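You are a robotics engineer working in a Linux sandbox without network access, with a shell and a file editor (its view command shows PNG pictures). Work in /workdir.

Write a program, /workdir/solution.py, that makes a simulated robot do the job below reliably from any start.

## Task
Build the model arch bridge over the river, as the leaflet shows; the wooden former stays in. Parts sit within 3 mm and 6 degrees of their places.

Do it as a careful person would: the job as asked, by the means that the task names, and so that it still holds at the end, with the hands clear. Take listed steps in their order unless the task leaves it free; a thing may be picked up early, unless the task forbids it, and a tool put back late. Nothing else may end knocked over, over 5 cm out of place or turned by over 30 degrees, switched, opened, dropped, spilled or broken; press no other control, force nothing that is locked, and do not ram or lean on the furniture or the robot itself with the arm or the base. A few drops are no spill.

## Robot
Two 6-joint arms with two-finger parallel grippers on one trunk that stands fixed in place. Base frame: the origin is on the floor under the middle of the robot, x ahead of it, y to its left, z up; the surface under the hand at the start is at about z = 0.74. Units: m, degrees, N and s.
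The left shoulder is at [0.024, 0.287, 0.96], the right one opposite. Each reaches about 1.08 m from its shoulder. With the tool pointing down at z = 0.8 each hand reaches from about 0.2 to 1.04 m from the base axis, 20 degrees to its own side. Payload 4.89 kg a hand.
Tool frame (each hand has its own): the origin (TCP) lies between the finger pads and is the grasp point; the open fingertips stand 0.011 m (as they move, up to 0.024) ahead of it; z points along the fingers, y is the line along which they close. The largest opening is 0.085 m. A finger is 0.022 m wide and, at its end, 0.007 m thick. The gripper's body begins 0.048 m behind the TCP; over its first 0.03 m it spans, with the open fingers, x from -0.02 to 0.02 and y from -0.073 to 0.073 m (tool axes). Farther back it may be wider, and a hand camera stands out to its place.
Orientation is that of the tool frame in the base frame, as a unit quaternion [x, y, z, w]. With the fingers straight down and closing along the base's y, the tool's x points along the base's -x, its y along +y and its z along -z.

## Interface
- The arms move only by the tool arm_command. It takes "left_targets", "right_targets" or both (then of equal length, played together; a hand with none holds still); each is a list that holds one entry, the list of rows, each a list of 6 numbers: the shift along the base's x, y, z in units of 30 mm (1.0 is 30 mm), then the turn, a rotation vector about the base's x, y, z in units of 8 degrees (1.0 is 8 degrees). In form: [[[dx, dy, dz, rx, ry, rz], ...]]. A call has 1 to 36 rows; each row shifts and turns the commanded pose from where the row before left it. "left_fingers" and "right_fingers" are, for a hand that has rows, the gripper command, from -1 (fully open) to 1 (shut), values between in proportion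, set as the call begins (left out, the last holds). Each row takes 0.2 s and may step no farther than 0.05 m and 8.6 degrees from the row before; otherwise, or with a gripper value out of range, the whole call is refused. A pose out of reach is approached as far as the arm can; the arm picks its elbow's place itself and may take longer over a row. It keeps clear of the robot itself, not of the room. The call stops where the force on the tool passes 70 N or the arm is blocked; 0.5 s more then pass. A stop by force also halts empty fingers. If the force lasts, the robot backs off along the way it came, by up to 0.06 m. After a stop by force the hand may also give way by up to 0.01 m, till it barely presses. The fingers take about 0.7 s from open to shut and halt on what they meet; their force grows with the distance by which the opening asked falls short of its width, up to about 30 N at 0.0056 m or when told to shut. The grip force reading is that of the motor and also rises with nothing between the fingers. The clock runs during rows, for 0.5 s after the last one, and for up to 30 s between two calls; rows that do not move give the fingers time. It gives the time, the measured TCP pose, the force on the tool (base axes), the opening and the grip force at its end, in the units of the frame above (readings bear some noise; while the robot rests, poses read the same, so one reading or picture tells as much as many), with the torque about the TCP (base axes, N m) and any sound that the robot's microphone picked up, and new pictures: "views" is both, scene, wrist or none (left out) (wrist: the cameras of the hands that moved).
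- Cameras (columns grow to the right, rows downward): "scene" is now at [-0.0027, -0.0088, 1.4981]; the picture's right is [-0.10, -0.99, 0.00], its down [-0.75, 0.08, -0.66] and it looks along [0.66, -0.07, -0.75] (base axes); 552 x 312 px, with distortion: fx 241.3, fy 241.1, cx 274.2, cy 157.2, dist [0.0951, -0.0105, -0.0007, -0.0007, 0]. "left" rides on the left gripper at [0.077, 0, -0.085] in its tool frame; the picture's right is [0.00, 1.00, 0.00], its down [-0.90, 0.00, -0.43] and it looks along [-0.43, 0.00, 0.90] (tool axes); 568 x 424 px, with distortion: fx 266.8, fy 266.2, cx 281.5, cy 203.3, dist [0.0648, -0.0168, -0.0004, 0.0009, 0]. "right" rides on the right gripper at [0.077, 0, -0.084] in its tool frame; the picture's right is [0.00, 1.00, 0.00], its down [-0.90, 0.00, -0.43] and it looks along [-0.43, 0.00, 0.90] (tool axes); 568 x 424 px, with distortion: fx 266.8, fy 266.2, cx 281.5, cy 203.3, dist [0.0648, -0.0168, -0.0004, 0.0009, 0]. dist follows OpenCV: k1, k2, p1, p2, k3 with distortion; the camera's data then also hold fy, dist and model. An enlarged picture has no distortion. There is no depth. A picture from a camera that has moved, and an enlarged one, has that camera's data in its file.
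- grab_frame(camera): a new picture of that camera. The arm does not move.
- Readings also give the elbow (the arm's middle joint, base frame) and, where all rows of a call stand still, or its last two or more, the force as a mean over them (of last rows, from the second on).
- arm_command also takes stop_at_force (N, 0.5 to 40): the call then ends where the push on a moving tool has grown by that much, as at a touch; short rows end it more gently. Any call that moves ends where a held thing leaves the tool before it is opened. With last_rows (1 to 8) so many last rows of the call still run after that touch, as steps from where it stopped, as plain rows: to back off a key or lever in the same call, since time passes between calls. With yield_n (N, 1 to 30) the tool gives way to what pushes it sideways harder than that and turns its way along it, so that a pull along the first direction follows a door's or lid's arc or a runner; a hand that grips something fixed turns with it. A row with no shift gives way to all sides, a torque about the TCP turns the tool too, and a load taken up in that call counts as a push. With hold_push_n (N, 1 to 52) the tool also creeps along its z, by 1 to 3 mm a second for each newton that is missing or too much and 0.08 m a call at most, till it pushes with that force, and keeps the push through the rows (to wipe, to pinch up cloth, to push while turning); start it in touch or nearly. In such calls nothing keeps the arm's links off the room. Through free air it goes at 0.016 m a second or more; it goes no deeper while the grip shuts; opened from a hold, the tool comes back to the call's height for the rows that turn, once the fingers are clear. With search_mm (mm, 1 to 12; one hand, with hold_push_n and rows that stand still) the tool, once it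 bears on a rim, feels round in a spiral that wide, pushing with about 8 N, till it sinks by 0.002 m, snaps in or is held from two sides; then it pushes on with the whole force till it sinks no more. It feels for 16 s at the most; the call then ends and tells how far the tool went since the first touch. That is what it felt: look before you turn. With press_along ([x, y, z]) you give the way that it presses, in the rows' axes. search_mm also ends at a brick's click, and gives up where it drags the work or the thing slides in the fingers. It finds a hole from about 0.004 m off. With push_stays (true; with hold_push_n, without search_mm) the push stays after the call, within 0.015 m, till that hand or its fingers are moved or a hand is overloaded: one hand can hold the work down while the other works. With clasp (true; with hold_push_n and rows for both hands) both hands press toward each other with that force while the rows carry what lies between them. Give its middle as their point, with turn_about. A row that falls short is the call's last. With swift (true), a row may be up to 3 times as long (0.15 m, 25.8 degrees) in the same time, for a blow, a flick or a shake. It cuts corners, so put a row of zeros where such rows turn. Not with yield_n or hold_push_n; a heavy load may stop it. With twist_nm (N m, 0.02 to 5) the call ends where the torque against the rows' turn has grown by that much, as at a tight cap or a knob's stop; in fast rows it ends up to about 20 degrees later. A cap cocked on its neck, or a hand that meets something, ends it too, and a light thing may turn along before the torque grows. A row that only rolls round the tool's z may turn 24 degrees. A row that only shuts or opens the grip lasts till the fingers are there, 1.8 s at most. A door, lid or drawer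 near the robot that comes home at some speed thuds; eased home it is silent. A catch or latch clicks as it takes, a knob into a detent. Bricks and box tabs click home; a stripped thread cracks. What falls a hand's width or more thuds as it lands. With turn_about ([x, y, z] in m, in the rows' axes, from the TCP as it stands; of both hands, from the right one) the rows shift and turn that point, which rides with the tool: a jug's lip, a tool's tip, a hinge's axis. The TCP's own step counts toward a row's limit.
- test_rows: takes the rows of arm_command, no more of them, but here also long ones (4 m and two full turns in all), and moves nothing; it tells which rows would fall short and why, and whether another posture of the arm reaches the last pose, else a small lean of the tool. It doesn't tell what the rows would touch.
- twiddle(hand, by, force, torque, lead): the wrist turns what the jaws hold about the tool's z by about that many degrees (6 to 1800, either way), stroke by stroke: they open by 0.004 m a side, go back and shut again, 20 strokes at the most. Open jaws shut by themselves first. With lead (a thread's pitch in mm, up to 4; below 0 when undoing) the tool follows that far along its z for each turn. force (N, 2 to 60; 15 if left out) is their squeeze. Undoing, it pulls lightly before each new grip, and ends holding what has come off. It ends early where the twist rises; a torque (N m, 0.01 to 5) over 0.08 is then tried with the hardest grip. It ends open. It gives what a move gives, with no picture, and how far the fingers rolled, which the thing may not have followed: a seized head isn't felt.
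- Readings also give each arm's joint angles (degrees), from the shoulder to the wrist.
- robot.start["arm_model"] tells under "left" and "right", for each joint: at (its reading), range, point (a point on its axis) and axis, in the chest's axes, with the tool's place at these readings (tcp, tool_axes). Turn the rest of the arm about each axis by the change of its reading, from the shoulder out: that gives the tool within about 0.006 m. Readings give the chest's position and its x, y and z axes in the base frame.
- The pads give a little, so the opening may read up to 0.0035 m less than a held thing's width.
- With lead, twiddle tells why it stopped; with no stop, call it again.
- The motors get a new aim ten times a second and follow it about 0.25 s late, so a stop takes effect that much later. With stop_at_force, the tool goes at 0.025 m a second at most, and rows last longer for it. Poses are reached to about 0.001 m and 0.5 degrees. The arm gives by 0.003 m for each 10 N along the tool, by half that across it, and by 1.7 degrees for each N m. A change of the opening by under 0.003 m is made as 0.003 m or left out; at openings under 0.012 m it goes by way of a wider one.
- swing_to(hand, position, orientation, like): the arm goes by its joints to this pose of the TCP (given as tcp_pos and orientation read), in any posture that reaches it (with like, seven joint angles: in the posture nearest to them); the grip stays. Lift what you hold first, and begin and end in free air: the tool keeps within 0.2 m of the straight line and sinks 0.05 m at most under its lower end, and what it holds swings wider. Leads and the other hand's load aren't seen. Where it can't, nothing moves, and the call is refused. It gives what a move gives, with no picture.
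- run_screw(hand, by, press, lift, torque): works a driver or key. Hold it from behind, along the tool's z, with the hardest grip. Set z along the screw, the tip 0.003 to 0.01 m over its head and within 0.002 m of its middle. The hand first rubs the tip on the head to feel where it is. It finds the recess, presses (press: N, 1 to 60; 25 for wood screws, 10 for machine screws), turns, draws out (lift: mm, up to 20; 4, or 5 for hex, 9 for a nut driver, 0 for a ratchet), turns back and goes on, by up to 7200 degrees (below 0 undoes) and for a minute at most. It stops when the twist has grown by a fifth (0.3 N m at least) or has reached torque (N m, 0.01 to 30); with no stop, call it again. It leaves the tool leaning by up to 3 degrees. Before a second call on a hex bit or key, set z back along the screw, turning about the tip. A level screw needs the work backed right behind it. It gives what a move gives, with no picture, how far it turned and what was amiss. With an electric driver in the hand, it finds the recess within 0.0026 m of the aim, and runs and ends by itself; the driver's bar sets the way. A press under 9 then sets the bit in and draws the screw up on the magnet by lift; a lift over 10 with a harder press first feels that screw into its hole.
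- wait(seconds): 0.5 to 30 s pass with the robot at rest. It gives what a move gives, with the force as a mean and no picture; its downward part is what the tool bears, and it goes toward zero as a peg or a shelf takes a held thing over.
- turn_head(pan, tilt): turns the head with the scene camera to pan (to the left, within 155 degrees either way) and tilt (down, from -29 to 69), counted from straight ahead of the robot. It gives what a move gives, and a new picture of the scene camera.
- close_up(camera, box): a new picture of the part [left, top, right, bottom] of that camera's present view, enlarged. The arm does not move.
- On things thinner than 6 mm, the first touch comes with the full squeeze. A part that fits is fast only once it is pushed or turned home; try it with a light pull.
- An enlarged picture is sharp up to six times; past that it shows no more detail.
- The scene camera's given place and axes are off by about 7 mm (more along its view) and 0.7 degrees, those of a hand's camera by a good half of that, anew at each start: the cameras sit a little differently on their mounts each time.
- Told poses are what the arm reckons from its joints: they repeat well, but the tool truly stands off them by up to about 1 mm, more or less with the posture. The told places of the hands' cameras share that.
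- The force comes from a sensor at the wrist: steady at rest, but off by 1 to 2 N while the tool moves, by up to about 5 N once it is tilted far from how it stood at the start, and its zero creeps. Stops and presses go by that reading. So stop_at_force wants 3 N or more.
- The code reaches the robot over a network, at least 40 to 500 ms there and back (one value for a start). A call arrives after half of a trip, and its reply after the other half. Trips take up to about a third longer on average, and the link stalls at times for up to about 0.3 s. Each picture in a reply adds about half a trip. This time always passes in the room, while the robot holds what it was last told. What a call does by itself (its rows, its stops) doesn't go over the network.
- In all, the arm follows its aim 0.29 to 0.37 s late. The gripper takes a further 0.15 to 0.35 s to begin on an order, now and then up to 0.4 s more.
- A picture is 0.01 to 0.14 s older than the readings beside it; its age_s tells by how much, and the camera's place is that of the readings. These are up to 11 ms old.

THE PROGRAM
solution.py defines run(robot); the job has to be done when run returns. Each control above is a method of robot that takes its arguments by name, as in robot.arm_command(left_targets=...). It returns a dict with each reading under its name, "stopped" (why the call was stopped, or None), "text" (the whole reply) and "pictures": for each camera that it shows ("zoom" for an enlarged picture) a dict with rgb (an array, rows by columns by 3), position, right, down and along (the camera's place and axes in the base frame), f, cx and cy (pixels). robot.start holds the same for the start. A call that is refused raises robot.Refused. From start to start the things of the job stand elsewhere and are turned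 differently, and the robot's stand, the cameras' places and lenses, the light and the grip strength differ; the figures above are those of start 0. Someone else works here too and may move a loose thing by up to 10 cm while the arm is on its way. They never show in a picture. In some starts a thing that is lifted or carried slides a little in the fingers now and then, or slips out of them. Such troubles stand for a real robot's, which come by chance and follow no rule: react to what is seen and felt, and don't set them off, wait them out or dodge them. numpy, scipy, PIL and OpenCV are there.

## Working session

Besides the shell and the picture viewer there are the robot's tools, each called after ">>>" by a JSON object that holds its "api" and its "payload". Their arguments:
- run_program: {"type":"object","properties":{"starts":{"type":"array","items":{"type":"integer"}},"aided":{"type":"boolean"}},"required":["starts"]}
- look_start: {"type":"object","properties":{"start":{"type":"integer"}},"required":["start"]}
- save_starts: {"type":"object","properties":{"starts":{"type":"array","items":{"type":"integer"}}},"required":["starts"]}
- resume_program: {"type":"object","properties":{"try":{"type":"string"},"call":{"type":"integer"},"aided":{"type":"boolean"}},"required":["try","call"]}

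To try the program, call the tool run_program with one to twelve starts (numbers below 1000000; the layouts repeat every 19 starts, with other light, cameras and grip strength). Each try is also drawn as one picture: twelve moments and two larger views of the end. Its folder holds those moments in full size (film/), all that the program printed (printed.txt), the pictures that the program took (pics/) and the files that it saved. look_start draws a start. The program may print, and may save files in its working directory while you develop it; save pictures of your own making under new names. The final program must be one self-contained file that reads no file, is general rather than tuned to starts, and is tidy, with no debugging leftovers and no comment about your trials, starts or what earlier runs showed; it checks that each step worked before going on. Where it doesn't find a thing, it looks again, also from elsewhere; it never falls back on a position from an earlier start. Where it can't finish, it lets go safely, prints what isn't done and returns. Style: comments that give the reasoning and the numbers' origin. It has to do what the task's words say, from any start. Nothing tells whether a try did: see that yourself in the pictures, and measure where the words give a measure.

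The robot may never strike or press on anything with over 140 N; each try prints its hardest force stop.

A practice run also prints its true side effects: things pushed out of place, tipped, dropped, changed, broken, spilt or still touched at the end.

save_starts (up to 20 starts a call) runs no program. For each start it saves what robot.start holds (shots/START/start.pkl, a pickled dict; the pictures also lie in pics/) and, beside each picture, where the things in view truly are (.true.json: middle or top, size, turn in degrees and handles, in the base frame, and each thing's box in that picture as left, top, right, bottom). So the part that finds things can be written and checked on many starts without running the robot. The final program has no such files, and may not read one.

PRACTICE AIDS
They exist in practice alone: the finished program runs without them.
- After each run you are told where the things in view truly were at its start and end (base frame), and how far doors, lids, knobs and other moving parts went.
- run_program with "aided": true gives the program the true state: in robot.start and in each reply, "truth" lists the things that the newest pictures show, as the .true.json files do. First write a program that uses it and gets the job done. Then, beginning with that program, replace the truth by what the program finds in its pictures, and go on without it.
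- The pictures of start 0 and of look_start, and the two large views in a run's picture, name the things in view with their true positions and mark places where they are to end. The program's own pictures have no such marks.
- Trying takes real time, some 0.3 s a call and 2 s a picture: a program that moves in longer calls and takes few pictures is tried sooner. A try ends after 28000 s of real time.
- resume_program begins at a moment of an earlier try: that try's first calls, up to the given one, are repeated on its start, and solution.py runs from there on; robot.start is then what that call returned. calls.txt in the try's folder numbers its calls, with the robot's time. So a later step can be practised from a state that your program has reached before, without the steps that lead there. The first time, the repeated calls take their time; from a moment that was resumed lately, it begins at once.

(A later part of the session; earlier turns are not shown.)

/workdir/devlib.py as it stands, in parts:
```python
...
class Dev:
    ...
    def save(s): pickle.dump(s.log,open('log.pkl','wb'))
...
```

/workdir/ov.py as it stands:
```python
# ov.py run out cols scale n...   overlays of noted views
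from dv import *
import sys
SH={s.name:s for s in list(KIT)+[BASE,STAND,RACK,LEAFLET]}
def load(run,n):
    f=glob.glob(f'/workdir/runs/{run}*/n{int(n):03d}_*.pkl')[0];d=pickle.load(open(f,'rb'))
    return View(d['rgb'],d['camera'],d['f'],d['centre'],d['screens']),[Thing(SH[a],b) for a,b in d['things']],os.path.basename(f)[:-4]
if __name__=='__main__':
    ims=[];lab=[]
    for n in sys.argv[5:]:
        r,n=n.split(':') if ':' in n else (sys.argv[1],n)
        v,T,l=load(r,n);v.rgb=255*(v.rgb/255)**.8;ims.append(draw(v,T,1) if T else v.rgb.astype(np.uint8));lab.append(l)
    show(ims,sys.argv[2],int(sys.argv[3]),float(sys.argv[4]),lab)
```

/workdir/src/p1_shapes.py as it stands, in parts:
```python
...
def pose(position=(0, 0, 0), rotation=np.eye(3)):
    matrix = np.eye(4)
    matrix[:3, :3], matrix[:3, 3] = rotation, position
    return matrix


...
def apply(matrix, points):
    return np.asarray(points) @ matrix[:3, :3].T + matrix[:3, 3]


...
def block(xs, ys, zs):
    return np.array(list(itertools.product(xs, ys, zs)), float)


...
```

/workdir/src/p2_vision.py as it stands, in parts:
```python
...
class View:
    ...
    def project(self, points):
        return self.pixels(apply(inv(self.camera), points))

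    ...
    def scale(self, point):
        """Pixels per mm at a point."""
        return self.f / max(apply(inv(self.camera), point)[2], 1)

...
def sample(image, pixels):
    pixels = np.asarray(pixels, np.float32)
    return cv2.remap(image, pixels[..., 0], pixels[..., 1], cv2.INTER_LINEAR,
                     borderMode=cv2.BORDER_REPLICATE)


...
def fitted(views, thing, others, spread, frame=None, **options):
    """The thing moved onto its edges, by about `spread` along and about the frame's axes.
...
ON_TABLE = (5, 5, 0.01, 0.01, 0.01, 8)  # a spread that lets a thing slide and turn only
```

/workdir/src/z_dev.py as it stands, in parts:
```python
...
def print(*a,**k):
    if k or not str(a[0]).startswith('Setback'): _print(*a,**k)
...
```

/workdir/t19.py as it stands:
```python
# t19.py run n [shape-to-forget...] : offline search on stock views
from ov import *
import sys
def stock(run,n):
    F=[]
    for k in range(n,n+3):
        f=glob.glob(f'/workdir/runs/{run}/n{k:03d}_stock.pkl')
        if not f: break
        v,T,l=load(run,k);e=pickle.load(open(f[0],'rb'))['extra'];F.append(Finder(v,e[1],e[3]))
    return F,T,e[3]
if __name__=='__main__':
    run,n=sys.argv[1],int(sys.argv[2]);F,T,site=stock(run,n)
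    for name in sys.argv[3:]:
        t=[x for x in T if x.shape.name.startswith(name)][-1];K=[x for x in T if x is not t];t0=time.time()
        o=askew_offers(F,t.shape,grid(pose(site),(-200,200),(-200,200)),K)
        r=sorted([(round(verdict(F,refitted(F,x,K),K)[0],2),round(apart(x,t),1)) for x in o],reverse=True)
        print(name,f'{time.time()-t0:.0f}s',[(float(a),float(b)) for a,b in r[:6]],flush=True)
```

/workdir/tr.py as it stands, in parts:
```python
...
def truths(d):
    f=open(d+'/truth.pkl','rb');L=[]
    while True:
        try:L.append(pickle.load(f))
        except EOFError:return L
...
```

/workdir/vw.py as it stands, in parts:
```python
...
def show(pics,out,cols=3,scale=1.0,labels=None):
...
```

```bash
cd /workdir && sed -n '/start35/,/start36/p' v/lg.txt | cut -c1-110 | head -60;  sed -n '/start36/,$p' v/lg.txt | cut -c1-110 | head -64
```

```text
== 018_start35
213/549 INJECT deck [732 -29 871] 27 36
215/554 TROUBLE the deck is no longer in the fingers
229/593 missing #69 deck 0.87 [823 -57 747]; [0]
229/594 recheck spandrel True 0.83 3.00 0.89 4.90 1.82
229/595 recheck keystone True 0.31 2.97 0.52 13 12
229/595 recheck arch segment True 0.41 1.49 0.00 0.00 0.00
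229/595 recheck arch segment True 0.40 0.60 0.00 0.00 0.00
229/614 missing #70 keystone 0.92 [596 47 754]; arch segm 0.54 [918 50 779]; arch segm 0.48 [705 1. 815]; [1, 
229/614 move spandrel left [706 37 815] 0 4.06 to [485 -68 740] [-0. 0. -1.] [0. 0. -1.] 57 57
240/659 over #72 [-0.07 -0.08 0.19 0.19 0.07 0.12] 0.73
264/704 recheck arch segment False 0.23 3.00 0.50 0.82 0.20
264/705 recheck former True 0.40 1.73 0.00 0.00 0.00
264/733 missing #78 arch segm 0.88 [692 -4. 814]; [0]
268/759 missing #79 []
273/784 missing #80 []
279/813 missing #81 []
285/842 missing #82 former 0.56 [641 -9. 851]; [3]
285/843 move former left [640 -9.49 851] 3 6.44 to [469 117 793 ] [0.37 0.25 -0.9 ] [-0.25 0.05 -0.97] 46 46
288/856 confirm #83 0.06 0.29 [0.71 -0.03 1.79]
288/856 TROUBLE the former isn't where it was thought to be
304/901 missing #87 []
304/902 recheck arch segment False 0.43 1.00 0.54 0.00 0.00
304/902 recheck arch segment False 0.47 1.51 0.00 0.00 0.00
304/935 missing #88 arch segm 0.52 [696 17 807]; [4]
308/960 missing #89 []
313/983 missing #90 []
319/1010 missing #91 []
325/1039 missing #92 former 0.49 [639 -15 855]; [4]
325/1039 move former left [638 -14 855] 4 21 to [423 144 783] [0.14 -0.04 -0.99] [-0.33 -0.76 -0.56] 73 73
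327/1050 confirm #93 0.11 0.47 [3.13 -1.92 -2.63]
327/1050 TROUBLE the former isn't where it was thought to be
342/1090 missing #97 []
342/1090 recheck arch segment False 0.47 1.54 0.00 0.00 0.00
346/1108 missing #98 []
351/1130 missing #99 []
357/1156 missing #100 []
363/1184 missing #101 former 0.47 [647 -14 851]; [4]
363/1184 move former left [646 -13 850] 4 23 to [469 144 783] [0.29 0.01 -0.96] [-0.48 0.6 -0.64] 73 73
365/1194 confirm #102 0.20 0.63 [0.42 -0.13 -0.02]
365/1194 TROUBLE the former isn't where it was thought to be
380/1236 missing #106 []
380/1237 recheck arch segment False 0.49 2.92 0.52 0.00 0.00
384/1255 missing #107 []
389/1279 missing #108 []
395/1304 missing #109 []
403/1335 missing #110 former 0.46 [634 -16 861]; [2]
403/1335 move former left [633 -15 860 ] 2 22 to [473 131 783] [0.21 -0.04 -0.98] [-0.11 0.78 -0.62] 73 73
405/1346 confirm #111 0.16 0.59 [0.1 0.13 1.33]
405/1346 TROUBLE the former isn't where it was thought to be
420/1386 missing #115 []
420/1387 recheck arch segment False 0.49 1.56 0.00 0.00 0.00
424/1406 missing #116 []
431/1432 missing #117 []
437/1467 missing #118 []
443/1504 missing #119 former 0.48 [646 -17 854]; [2]
443/1504 move former left [646 -16 854] 2 24 to [433 154 783] [0.31 -0.28 -0.91] [-0.6 -0.48 -0.64] 73 73
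445/1514 confirm #120 0.17 0.52 [-0.76 1.4 -1.17]
445/1514 TROUBLE the former isn't where it was thought to be
460/1555 missing #124 []
== 018_start36
66/256 TROUBLE the abutment is no longer in the fingers
84/302 missing #24 abutment 0.88 [621 301 766]; [0]
228/684 INJECT deck [738 116 871] 26 37
230/689 TROUBLE the deck is no longer in the fingers
244/740 missing #74 deck 0.88 [834 127 753]; [0]
244/743 recheck spandrel True 0.85 3.00 0.85 4.39 1.61
244/744 recheck keystone True 0.37 3.00 0.59 6.71 6.58
244/751 missing #75 keystone 0.96 [534 161 749]; [3]
244/751 move spandrel left [705 187 814] 0 4.34 to [466 320 740] [0. -0. -1.] [0. 0. -1.] 57 57
273/842 recheck arch segment True 0.82 3.00 0.81 7.13 6.59
273/843 move spandrel left [704 51 814] 0 3.68 to [505 0.1 740] [-0. -0. -1.] [0. 0. -1.] 57 57
302/916 recheck arch segment True 0.86 3.00 0.88 6.26 5.85
363/1055 recheck arch segment True 0.79 2.99 0.85 2.69 1.90
363/1056 recheck arch segment True 0.86 2.99 0.87 2.41 1.62
363/1057 move keystone left [534 161 749] 3 18 to [477 155 755] [-0.24 -0.5 -0.83] [0.72 0.41 -0.56] 60 60
377/1092 move keystone left [484 158 753] 1 9.62 to [705 119 810] [-0.7 -0.4 -0.59] [-0. -0.41 -0.91] 60 60
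448/1300 INJECT parapet [693 364 876] 10 31
450/1304 TROUBLE the parapet is no longer in the fingers
468/1347 missing #134 parapet 0.75 [699 334 744]; [1]
468/1359 missing #135 arch segm 0.47 [914 265 768]; [5]
468/1360 move deck right [705 119 834] 0 6.08 to [445 120 740] [0. 0.07 -1. ] [-0.06 -0.03 -1. ] 69 69
479/1407 seat [-0.05 0.29 0.11 -0.01 -0.26 0.04] [0. 0.2 1.3]
498/1443 recheck arch segment False 0.39 2.15 0.47 0.00 0.00
498/1444 recheck arch segment True 0.41 0.53 0.00 0.00 0.00
498/1444 recheck former True 0.23 0.59 0.00 0.00 0.00
498/1482 missing #143 arch segm 0.58 [925 163 766]; [5]
502/1517 missing #144 []
507/1549 missing #145 arch segm 0.57 [925 282 777]; [1]
515/1593 missing #146 []
521/1623 missing #147 []
530/1661 missing #148 []
537/1691 missing #149 former 0.52 [641 115 838]; [4]
537/1691 move former left [641 115 838] 4 18 to [548 -73 783] [0.06 0.23 -0.97] [-0.47 -0.57 -0.67] 73 73
539/1702 confirm #150 0.11 0.35 [1.78 2.39 -0.38]
539/1702 TROUBLE the former isn't where it was thought to be
555/1744 missing #154 []
555/1745 recheck abutment True 0.46 0.81 0.00 0.00 0.00
559/1766 missing #155 []
564/1787 missing #156 []
570/1814 missing #157 []
576/1843 missing #158 []
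583/1874 missing #159 []
590/1904 missing #160 former 0.47 [637 112 843]; [4]
590/1904 move former left [637 111 842] 4 21 to [519 -83 783] [0.18 0.33 -0.92] [-0.61 -0.2 -0.77] 73 73
592/1914 confirm #161 0.11 0.44 [0. 0.51 -0.22]
592/1914 TROUBLE the former isn't where it was thought to be
606/1952 missing #165 []
610/1972 missing #166 []
615/1993 missing #167 []
621/2020 missing #168 []
627/2048 missing #169 []
636/2080 missing #170 former 0.57 [644 -286 769]; [0]
636/2080 move keystone right [706 119 819] 0 6.98 to [525 -19 740] [0. 0. -1.] [-0. -0. -1.] 60 60
647/2109 seat [0.14 0.46 0.21 -0.07 -0.1 0.08] [-0.4 0.2 1. ]
666/2139 recheck abutment True 0.42 0.86 0.00 0.00 0.00
666/2153 missing #178 []
670/2169 missing #179 []
675/2192 missing #180 []
681/2218 missing #181 []
687/2248 missing #182 []
696/2275 missing #183 []
703/2304 missing #184 abutment 0.49 [669 39 846]; [0]
703/2305 move abutment left [668 39 845] 0 5.74 to [466 320 740] [-0.05 -0. -1. ] [-0.01 -0.02 -1. ] 57 57
```

```bash
cd /workdir && python3 - <<'Q'
import glob,re,numpy as np
num=lambda s:[float(x) for x in re.findall(r'-?\d+\.?\d*',s)]
for d in sorted(glob.glob('runs/01[4-8]*')):
    L=open(d+'/log.txt').read().split('\n');mv=sh=None;inj=False
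    for l in L:
        w=l.split('] ',1)[-1];t=w.split(' ')[0]
        if t=='move': mv=w;inj=False
        if t=='shut': sh=num(l)[1]
        if t=='INJECT': inj=True
        if t=='stopped' and 'left the' in w and not inj: print(d[5:],re.sub(r'\.\d+| +(?= )','',mv)[:75],'| dt',num(l)[1]-sh,re.findall(r'\[[^]]*\]',w)[-1])
Q
```

```text
014_start5 move abutment left [718 263 765] 0 8 to [805. 100 748] [-0 -0 -0] [ 0. -0 - | dt 2.0 [737.53 268.32 863.32]
015_start14 move arch segment right [748 46 749] 0 5 to [ 855 -122 791] [ 0 0 -0] [ 0.  | dt 2.0 [745.61  36.84 874.38]
015_start14 move tree right [ 677 -123 791] 0 6 to [ 909 -172 744] [-0. -0. -1.] [-0. 0 | dt 3.0 [ 744.51 -137.66  956.58]
016_start25 move former left [855 276 770] 0 0 to [755 69 750] [ 0. -0. -1.] [-0. -0. - | dt 2.0 [850.41 265.97 904.47]
017_start28 move arch segment left [588 -56 749] 0 7 to [755 62 791] [ 0 0 -0] [-0. -0  | dt 3.0 [650.46  -9.72 874.72]
017_start30 move former right [868 -21 782] 3 16 to [446 257 791 ] [ 0 -0 -0] [-0 -0 -0 | dt 2.0 [837.72 -21.32 880.97]
018_start24 move spandrel right [ 806 -203 762] 0 1 to [805 -48. 792] [ 0. -0. -1.] [ 0 | dt 2.0 [ 809.67 -193.25  860.97]
018_start24 move deck right [936 25 746] 0 13 to [805 20. 828] [ 0 0 -0] [ 0. 0 -0] 64  | dt 3.0 [834.17 -43.25 891.17]
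018_start36 move abutment right [617 293 765] 0 10 to [705 199 748] [ 0 0. -0] [ 0 -0.  | dt 2.0 [631.56 277.6  840.19]
```

```bash
cd /workdir && python3 - <<'Q'
from tr import *
for c,k,t in truths('runs/018_start24'):
    if 266<c<300 or 395<c<410:
        for x in t:
            if 'deck' in x['name']: print(c,k,np.round(np.array(x['centre'])*1000,1),x['tilt'],x.get('turn'))
Q
python3 ov.py 018_start24 v/o.png 3 .6 80 81 82 83 111 113 2>&1 | tail -3
```

```text
267 75 [907.  23. 753.] 15 None
268 75 [907.  23. 753.] 15 None
269 75 [907.  23. 753.] 15 None
270 75 [907.  23. 753.] 15 None
271 75 [907.  23. 753.] 15 None
272 75 [907.  23. 753.] 15 None
273 75 [907.  23. 753.] 15 None
274 75 [907.  23. 753.] 15 None
275 75 [907.  23. 753.] 15 None
276 75 [907.  23. 753.] 15 None
277 75 [907.  23. 753.] 15 None
278 75 [907.  23. 753.] 15 None
279 75 [907.  23. 753.] 15 None
280 75 [907.  23. 753.] 15 None
281 75 [907.  23. 753.] 15 None
282 75 [907.  23. 753.] 15 None
283 75 [907.  23. 753.] 15 None
284 75 [907.  23. 753.] 15 None
285 75 [907.  23. 753.] 15 None
286 79 [907.  23. 753.] 15 None
287 79 [907.  23. 753.] 15 None
288 79 [907.  23. 753.] 15 None
289 79 [907.  23. 753.] 15 None
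290 79 [907.  23. 753.] 15 None
291 79 [907.  23. 753.] 15 None
292 79 [907.  23. 753.] 15 None
293 79 [907.  23. 753.] 15 None
294 79 [907.  23. 753.] 15 None
295 79 [907.  23. 753.] 15 None
296 79 [907.  23. 753.] 15 None
297 79 [907.  23. 753.] 15 None
298 79 [907.  23. 753.] 15 None
299 79 [907.  23. 753.] 15 None
396 107 [907.  23. 753.] 15 None
397 107 [907.  23. 753.] 15 None
398 111 [907.  23. 753.] 15 None
399 111 [907.  23. 753.] 15 None
400 111 [907.  23. 753.] 15 None
401 112 [909.  23. 746.] 0 None
402 112 [909.  23. 746.] 0 None
403 112 [910. 103. 746.] 0 None
404 112 [910. 103. 746.] 0 None
405 112 [910. 103. 746.] 0 None
406 113 [910. 103. 746.] 0 None
407 113 [910. 103. 746.] 0 None
408 114 [910. 103. 746.] 0 None
409 114 [910. 103. 746.] 0 None
```

View /workdir/v/o.png

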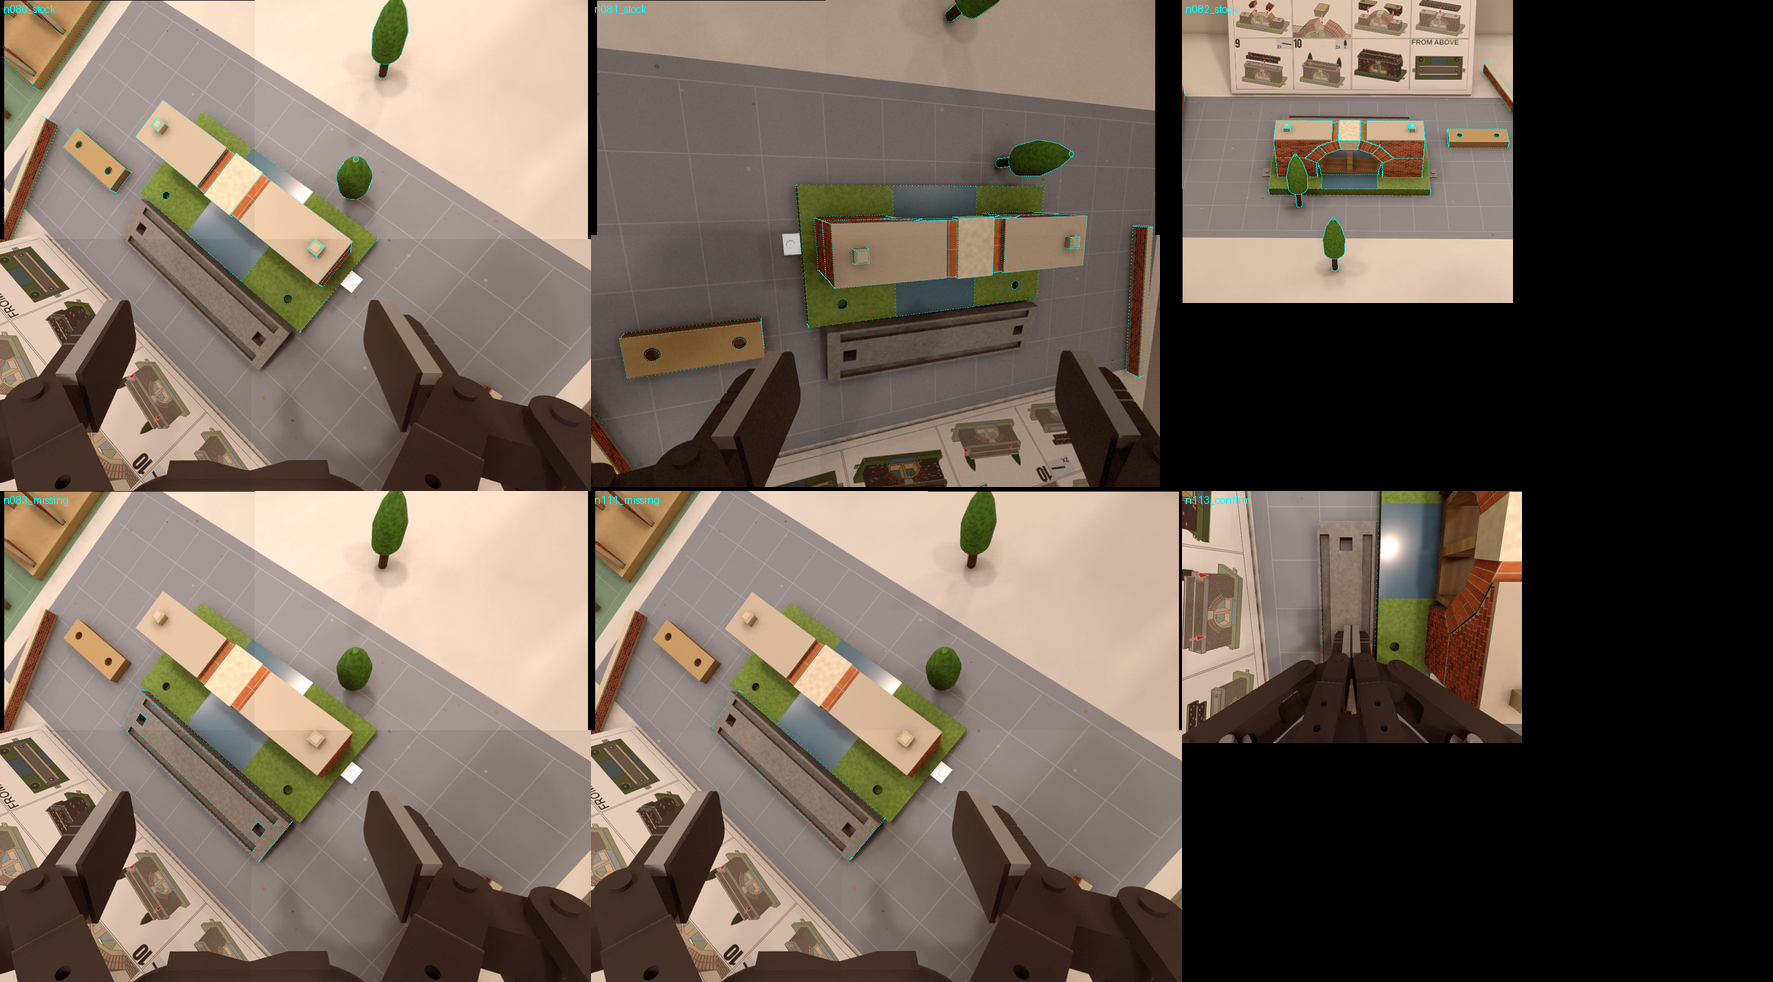

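```bash
cd /workdir && sed -n 1,228p src/p1_shapes.py | sed -n '/^def faces_of/,$p'; sed -n 254,290p src/p1_shapes.py; sed -n 1,112p src/p2_vision.py
```

```text
def faces_of(corners):
    """The faces of a convex solid as rows (normal, offset), negative inside."""
    planes = ConvexHull(corners).equations
    return planes[np.unique(planes.round(3), axis=0, return_index=True)[1]]


def outside(solids, points):
    """How far points lie outside the nearest convex solid (too little near corners)."""
    return np.min([(points @ faces[:, :3].T + faces[:, 3]).max(-1) for faces in solids], axis=0)


def hidden(solids, points, eye):
    """Which points a convex solid screens from the eye; grazing by 0.2 mm doesn't count."""
    screened = np.zeros(len(points), bool)
    for faces in solids:
        height = points @ faces[:, :3].T + faces[:, 3] + 0.2
        rise = (eye - points) @ faces[:, :3].T + 1e-9
        crossing = -height / rise
        screened |= (np.where(rise < 0, crossing, 0).max(1).clip(0)
                     < np.where(rise > 0, crossing, 1).min(1).clip(None, 1))
    return screened


def spaced(start, end, step):
    """Points along a line, half a step clear of its ends."""
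    count = max(1, round(norm(end - start) / step))
    return start + (np.arange(count)[:, None] + 0.5) / count * (end - start)


class Shape:
    """A union of convex solids, sampled along its edges and over its faces.

    paint(point, normal) names a spot's material, or None where it has no one
    colour. marks are closed lines on upward faces, such as a pocket's rim.
    grips are (closing axis, width, points to grip at), the usual one first.
    alike is the number of turns about z that look the same, 0 for any turn.
    """

    def __init__(self, name, solids, paint, marks=(), grips=(), alike=1):
        self.name, self.grips, self.alike = name, grips, alike
        self.solids = [faces_of(corners) for corners in solids]
        self.corners = np.vstack(solids)
        self.middle = (self.corners.min(0) + self.corners.max(0)) / 2
        self.radius = norm(self.corners - self.middle, axis=1).max()
        self._sample_edges(solids, marks, step=max(1.2, self.radius / 100))
        self._sample_faces(solids, paint, step=max(3.0, self.radius / 25))
        self.cloud = np.vstack([self.corners, self.edges[::2], self.spots])
        self.core = (self.spots - 3 * self.normals)[outside(self.solids, self.spots - 3 * self.normals) < -2.5]

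    def _sample_edges(self, solids, marks, step):
        lines = []
        for corners, faces in zip(solids, self.solids):
            touching = np.abs(corners @ faces[:, :3].T + faces[:, 3]) < 0.02
            for i, j in itertools.combinations(range(len(faces)), 2):
                ends = corners[touching[:, i] & touching[:, j]]
                if len(ends) > 1:
                    order = np.argsort(ends @ np.cross(faces[i, :3], faces[j, :3]))
                    lines.append((ends[order[0]], ends[order[-1]], faces[i, :3], faces[j, :3]))
        for line in marks:
            normal = unit(np.cross(line[1] - line[0], line[2] - line[1]))
            normal = normal * np.sign(normal[2])
            lines += [(first, last, normal, normal) for first, last in zip(line, np.roll(line, 1, axis=0))]
        rows = []
        for first, last, left, right in lines:
            # Long edges are sampled more thinly, or they would outvote a thing's ends.
            points = spaced(first, last, step * max(1, norm(last - first) / 30) ** 0.7)
            # Where two solids join flush, one side of their edge has no open face.
            beside = points[:, None] + 0.07 * np.array([left, right]) - 0.02 * np.array([right, left])
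            rows += [(point, unit(last - first), left, right)
                     for point in points[outside(self.solids, beside).min(1) > 0.01]]
        self.edges, self.ways, self.left, self.right = np.array(rows).transpose(1, 0, 2)
        # A bend of under 35 degrees shows only where it is part of the outline.
        bend = (self.left * self.right).sum(1)
        self.gentle = (bend > np.cos(np.radians(35))) & (bend < 0.9999)

    def _sample_faces(self, solids, paint, step):
        rows = []
        for corners, faces in zip(solids, self.solids):
            for face in faces:
                rim = corners[np.abs(corners @ face[:3] + face[3]) < 0.02]
                u = unit(np.cross(face[:3], Z if abs(face[2]) < 0.99 else Y))
                v = np.cross(face[:3], u)
                across, up = (spaced(a * (rim @ a).min(), a * (rim @ a).max(), step) for a in (u, v))
                points = (across[:, None] + up).reshape(-1, 3) - face[3] * face[:3]
                points = points[(outside([faces], points) < 0.02)
                                & (outside(self.solids, points + 0.1 * face[:3]) > 0.05)]
                rows += [[point, face[:3]] for point in points]
        self.spots, self.normals = np.array(rows).transpose(1, 0, 2)
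        self.materials = [paint(*row) for row in rows]

    def showing(self, sight):
        """Which edge samples face an eye that lies along `sight` from them."""
        left, right = (self.left * sight).sum(-1) > 0, (self.right * sight).sum(-1) > 0
        return np.where(self.gentle, left != right, left | right)


@dataclass(eq=False)
class Thing:
    shape: Shape
    pose: np.ndarray
    score: float = 0.0

    @property
    def middle(self):
        return apply(self.pose, self.shape.middle)

    @property
    def corners(self):
        return apply(self.pose, self.shape.corners)

    @property
    def cloud(self):
        return apply(self.pose, self.shape.cloud)




@functools.lru_cache(None)
def rests(shape):
    """The poses in which a shape can lie on a level top, the upright one first."""
    poses = [np.eye(4)]
    for *down, offset in faces_of(shape.corners):
        if down[2] < -0.999 or not (shape.alike or 0 < np.arctan2(down[1], down[0]) < 0.2):
            continue
        rest = upending(np.array(down))
        weight = apply(rest, shape.core.mean(0))
        rest = shift(-weight[0], -weight[1], -offset) @ rest
        corners = apply(rest, shape.corners)
        margin = -ConvexHull(corners[corners[:, 2] < 0.05, :2]).equations[:, 2].max()
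        # What tips over at under 5 degrees doesn't stay so after a fall.
        if margin > np.tan(np.radians(5)) * (weight[2] - offset):
            poses.append(rest)
    return poses


def rest_of(thing):
    """The number of the rest that is nearest to the way a thing lies."""
    up = thing.pose[2, :3]
    if not thing.shape.alike:
        up = np.array([-norm(up[:2]), 0, up[2]])
    return int(np.argmax([rest[2, :3] @ up for rest in rests(thing.shape)]))


# ----------------------------------------------------------------- the kit
# All sizes were measured on the kit with the hand cameras, to about 0.3 mm.
# A part's x runs along the bridge (outward for abutment and spandrel), its y
# across it, and z up from its bottom. The base's y points away from the trees.

def masonry(point, normal):
    """Brick on the sides and the outer end, plain stone elsewhere."""
    wall = abs(normal[1]) > 0.9 and abs(point[1]) > 20 or normal[0] > 0.9 and point[0] > 29
    return "brick" if wall and point[2] > 4 else "stone"


# ---------------------------------------------------------------- pictures

class View:
    """An undistorted picture with its camera's pose (right, down, along)."""

    def __init__(self, rgb, camera, f, centre, screens=()):
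        self.rgb, self.camera, self.f = rgb.astype(np.float32), camera, f
        self.centre = np.asarray(centre, float)
        self.screens = list(screens)  # (solids, pose) of the gripper in front of the lens

    @property
    def eye(self):
        return self.camera[:3, 3]

    def pixels(self, local):
        """The pixels of points that are given in the camera's axes."""
        return local[..., :2] * (self.f / local[..., 2:].clip(1)) + self.centre

    def project(self, points):
        return self.pixels(apply(inv(self.camera), points))

    def contains(self, pixels, border=3):
        return ((pixels > border) & (pixels < np.subtract(self.rgb.shape[1::-1], border + 1))).all(-1)

    def scale(self, point):
        """Pixels per mm at a point."""
        return self.f / max(apply(inv(self.camera), point)[2], 1)

    def sees(self, points, things):
        """Which points lie in the picture with none of the things in front of them."""
        seen = self.contains(self.project(points)) & ~screened(points, self.eye, things)
        for solids, place in self.screens:
            back = inv(place)
            seen[seen] = ~hidden(solids, apply(back, points[seen]), apply(back, self.eye))
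        return seen


def sample(image, pixels):
    pixels = np.asarray(pixels, np.float32)
    return cv2.remap(image, pixels[..., 0], pixels[..., 1], cv2.INTER_LINEAR,
                     borderMode=cv2.BORDER_REPLICATE)


def stitched(views):
    """One view from enlargements that were taken from the same place."""
    if len(views) == 1:
        return views[0]
    f = min(view.f for view in views)
    corners = np.vstack([(np.array([(0, 0), view.rgb.shape[1::-1]]) - view.centre) * f / view.f
                         for view in views])
    centre, size = -corners.min(0), tuple(np.ptp(corners, axis=0).astype(int))
    rgb = np.zeros(size[::-1] + (3,), np.float32)
    for view in views:
        warp = np.c_[np.eye(2) * f / view.f, centre - view.centre * f / view.f]
        cv2.warpAffine(view.rgb, warp, size, rgb, cv2.INTER_LINEAR, cv2.BORDER_TRANSPARENT)
    return View(rgb, views[0].camera, f, centre, views[0].screens)


# ------------------------------------------------------ fitting to the edges

@dataclass
class Edges:
    """Edge samples of a thing and the pixels at which a picture shows them."""
    points: np.ndarray   # in the thing's frame
    pixels: np.ndarray
    across: np.ndarray   # the edge's normal in the picture
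    found: np.ndarray
    trust: np.ndarray
    scale: float         # pixels per mm


def find_edges(view, thing, others, reach):
    """Look for a step of colour up to `reach` mm across each visible edge sample."""
    shape, scale = thing.shape, view.scale(thing.middle)
    chosen = np.flatnonzero(shape.showing(apply(inv(thing.pose), view.eye) - shape.edges))
    chosen = chosen[view.sees(apply(thing.pose, shape.edges[chosen]), [thing, *others])]
    if not len(chosen):
        return None
    points = shape.edges[chosen]
    pixels = view.project(apply(thing.pose, points))
    along = unit(view.project(apply(thing.pose, points + shape.ways[chosen])) - pixels)
    across = along[:, ::-1] * (-1, 1)
    reach = max(reach * scale, 1.5)
    # More blur at a longer reach wipes out mortar lines and keeps true steps.
    blur = max(0.9, reach / 4)
    steps = np.arange(-np.ceil(reach + 3 * blur), np.ceil(reach + 3 * blur) + 0.1, 0.5)
    line = pixels[:, None] + across[:, None] * steps[:, None]
    profile = np.mean([sample(view.rgb, line + along[:, None] * side * max(1, scale / 2))
                       for side in range(-2, 3)], axis=0)
    profile /= profile.mean((1, 2), keepdims=True) + 25  # as much weight in shadow as in light
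    slope = norm(gaussian_filter1d(profile, 2 * blur, axis=1, order=1), axis=2) * 5 * blur
    peaks = (slope >= np.roll(slope, 1, 1)) & (slope >= np.roll(slope, -1, 1)) & (abs(steps) <= reach)
    best = (slope * peaks * np.exp(-(steps / reach) ** 2)).argmax(1).clip(1, len(steps) - 2)
    before, peak, after = (slope[np.arange(len(best)), best + k] for k in (-1, 0, 1))
    offset = steps[best] + 0.25 * ((after - before) / (2 * peak - before - after + 1e-9)).clip(-2, 2)
    # Grain alone gives steps of about 4 %. Shadows blur the edges on the table.
    found = peaks.any(1) & (peak > 0.05)
    trust = found * (peak / 0.15).clip(0, 1)
    trust *= np.where(apply(thing.pose, points)[:, 2] < TABLE + 2.5, 0.3, 1)
    return Edges(points, pixels + across * offset[:, None], across, found, trust, scale)


def fit(arrange, spread, others=(), reaches=(4, 2.5, 1.5, 1, 0.7)):
    """Fit parameters, expected at zero within `spread`, to the edges in pictures.

    arrange(parameters) gives (view, camera pose, thing) for each thing in each
    picture. Returns the parameters and the share of the edges that agree.
    """
    spread = np.asarray(spread, float)
    values, support = np.zeros(len(spread)), 0.0
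```

```bash
cd /workdir && cat > t23.py <<'Q'
# t23.py out size cols run:n:x,y,z ... : raw crops round points
from ov import *
ims=[];lab=[];size=float(sys.argv[2])
for a in sys.argv[4:]:
    r,n,p=a.split(':');v,T,l=load(r,n);p=np.array(eval(p),float);c=v.project(p[None])[0];h=size*v.scale(p)
    M=np.array([[200/h,0,200-c[0]*200/h],[0,200/h,200-c[1]*200/h]])
    ims.append(cv2.warpAffine((255*(v.rgb/255)**.8).astype(np.uint8),M,(400,400),flags=cv2.INTER_CUBIC));lab.append(l)
show(ims,sys.argv[1],int(sys.argv[3]),1,lab)
Q
python3 t23.py v/o.png 110 4 018_start36:131:699,334,744 018_start36:132:699,334,744 018_start36:133:699,334,744 018_start34:86:446,0,747 018_start34:66:801,-12,796 018_start34:67:801,-12,796 018_start34:68:801,-12,796 018_start34:70:801,-12,796; python3 t23.py v/o2.png 35 4 018_start36:131:760,360,744 018_start36:132:760,360,744 018_start36:133:760,360,744 018_start36:131:620,300,744; python3 -c "
from PIL import Image
a=Image.open('v/o.png');b=Image.open('v/o2.png');c=Image.new('RGB',(a.width,a.height+b.height));c.paste(a,(0,0));c.paste(b,(0,a.height));c.save('v/o.png')"
```

```text
(no output)
```

View /workdir/v/o.png

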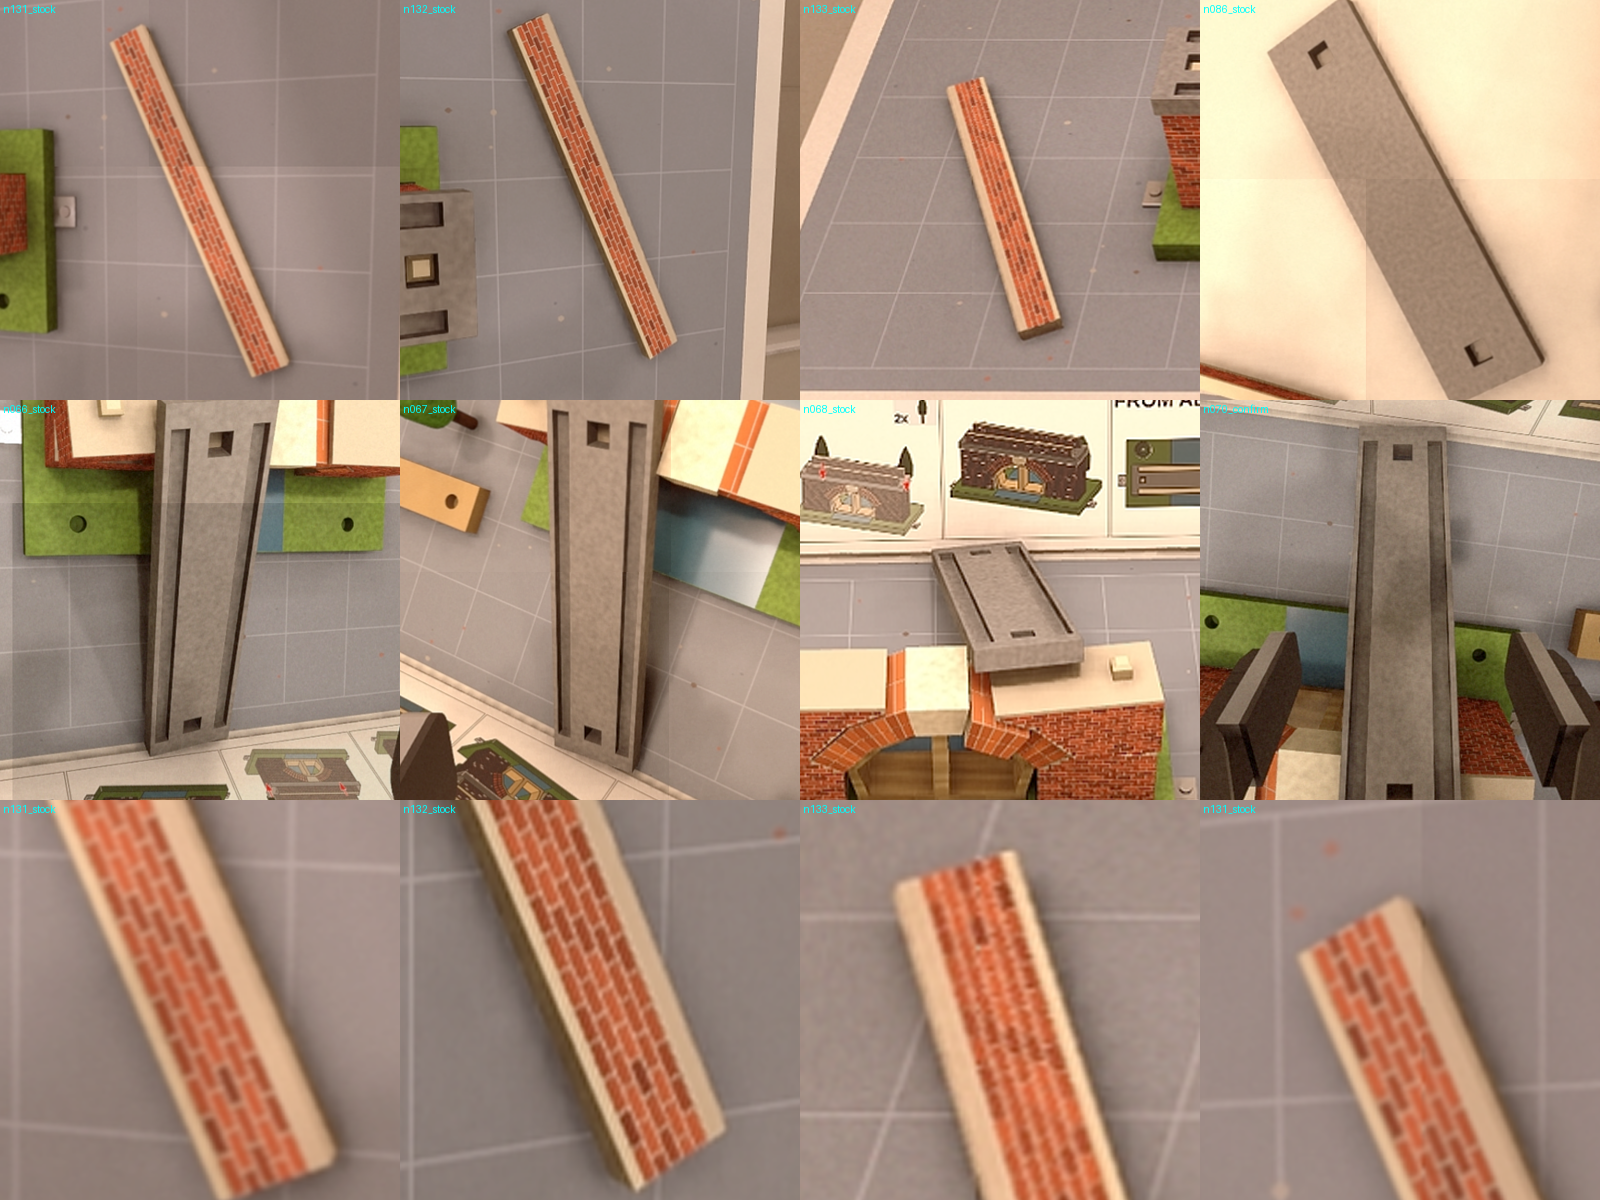

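```bash
cd /workdir && cat t20.py; python3 - <<'Q'
from tr import *
L=truths('runs/018_start36');print(L[300][:2],len(L[300][2]),L[300][2][:2])
from ov import *
v,T,l=load('018_start36',134);t=T[0];print(t.pose.round(2))
for n in (131,132):
    v=load('018_start36',n)[0];s=fitted([v],t,[],ON_TABLE);y=4.25*np.sign(s.pose[2,1]);zs=np.arange(-3,25,.5)
    P=apply(s.pose,block(np.arange(-90,90,1.),[y],zs)).reshape(180,len(zs),3);c=sample(v.rgb,v.project(P)).mean(0)
    print(s.score,' '.join(f'{z}:{g:.0f}' for z,g in zip(zs,c[:,1]) if z<7.1 or z>15))
Q
```

```text
from t19 import *
from tr import truths
import re
for run in sys.argv[1:]:
    log=open(f'runs/{run}/log.txt').read();ns=[int(x) for x in re.findall(r'stock #(\d+)',log)];tot=0
    for n in [n for n in ns if n-1 not in ns]:
        F,T,site=stock(run,n);e=pickle.load(open(f'runs/{run}/n{n:03d}_stock.pkl','rb'))['extra'];B=T[e[4]+e[5]:];o=[]
        if 'missing #%d'%(n+len(F)) in log: T=T+load(run,n+len(F))[1]
        for t in B:
            O=[x for x in T if x is not t];s,sh=verdict(F,refitted(F,t,O),O);s/=np.sqrt(np.clip(sh,.01,1))
            r=refound([f.view for f in F],t,O);s2,sh2=verdict(F,refitted(F,r,O),O);s2/=np.sqrt(np.clip(sh2,.01,1));tot+=1
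            r0=fitted([f.view for f in F],t,O,(1.5,1.5,1,3,3,3),t.pose)
            if sh>.1 and (s<.55 or apart(r,t)>3.6): o.append(f'{t.shape.name[:6]} sh{sh:.2f} s{s:.2f} f{r0.score:.2f}/{apart(r0,t):.1f}>{r.score:.2f}/{apart(r,t):.1f} s{s2:.2f};')
        if o: print(run,n,len(B),*o,flush=True)
    print(run,tot,flush=True)
(301, 86) 16 [{'name': 'brick abutment', 'centre': [0.706, 0.2, 0.773], 'size': [0.06, 0.044, 0.051], 'yaw': 90.0, 'tilt': 0, 'foot_top_z': [0.748, 0.799]}, {'name': 'curved brick spandrel', 'centre': [0.466, 0.32, 0.763], 'size': [0.084, 0.043, 0.046], 'yaw': -90.0, 'tilt': 0, 'foot_top_z': [0.74, 0.786]}]
[[  0.91  -0.     0.41 694.34]
 [  0.41   0.    -0.91 343.77]
 [ -0.     1.     0.   744.47]
 [  0.     0.     0.     1.  ]]
0.5869565217391305 -3.0:79 -2.5:74 -2.0:71 -1.5:73 -1.0:89 -0.5:116 0.0:138 0.5:149 1.0:156 1.5:163 2.0:166 2.5:166 3.0:166 3.5:166 4.0:164 4.5:151 5.0:124 5.5:96 6.0:82 6.5:84 7.0:97 15.5:91 16.0:104 16.5:107 17.0:95 17.5:81 18.0:78 18.5:87 19.0:110 19.5:139 20.0:164 20.5:176 21.0:175 21.5:162 22.0:136 22.5:113 23.0:104 23.5:104 24.0:105 24.5:107
0.968 -3.0:102 -2.5:100 -2.0:99 -1.5:99 -1.0:98 -0.5:95 0.0:99 0.5:120 1.0:144 1.5:154 2.0:155 2.5:154 3.0:154 3.5:154 4.0:156 4.5:148 5.0:119 5.5:85 6.0:71 6.5:68 7.0:71 15.5:71 16.0:87 16.5:108 17.0:91 17.5:70 18.0:67 18.5:67 19.0:91 19.5:143 20.0:167 20.5:170 21.0:170 21.5:135 22.0:77 22.5:54 23.0:55 23.5:55 24.0:53 24.5:52
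```

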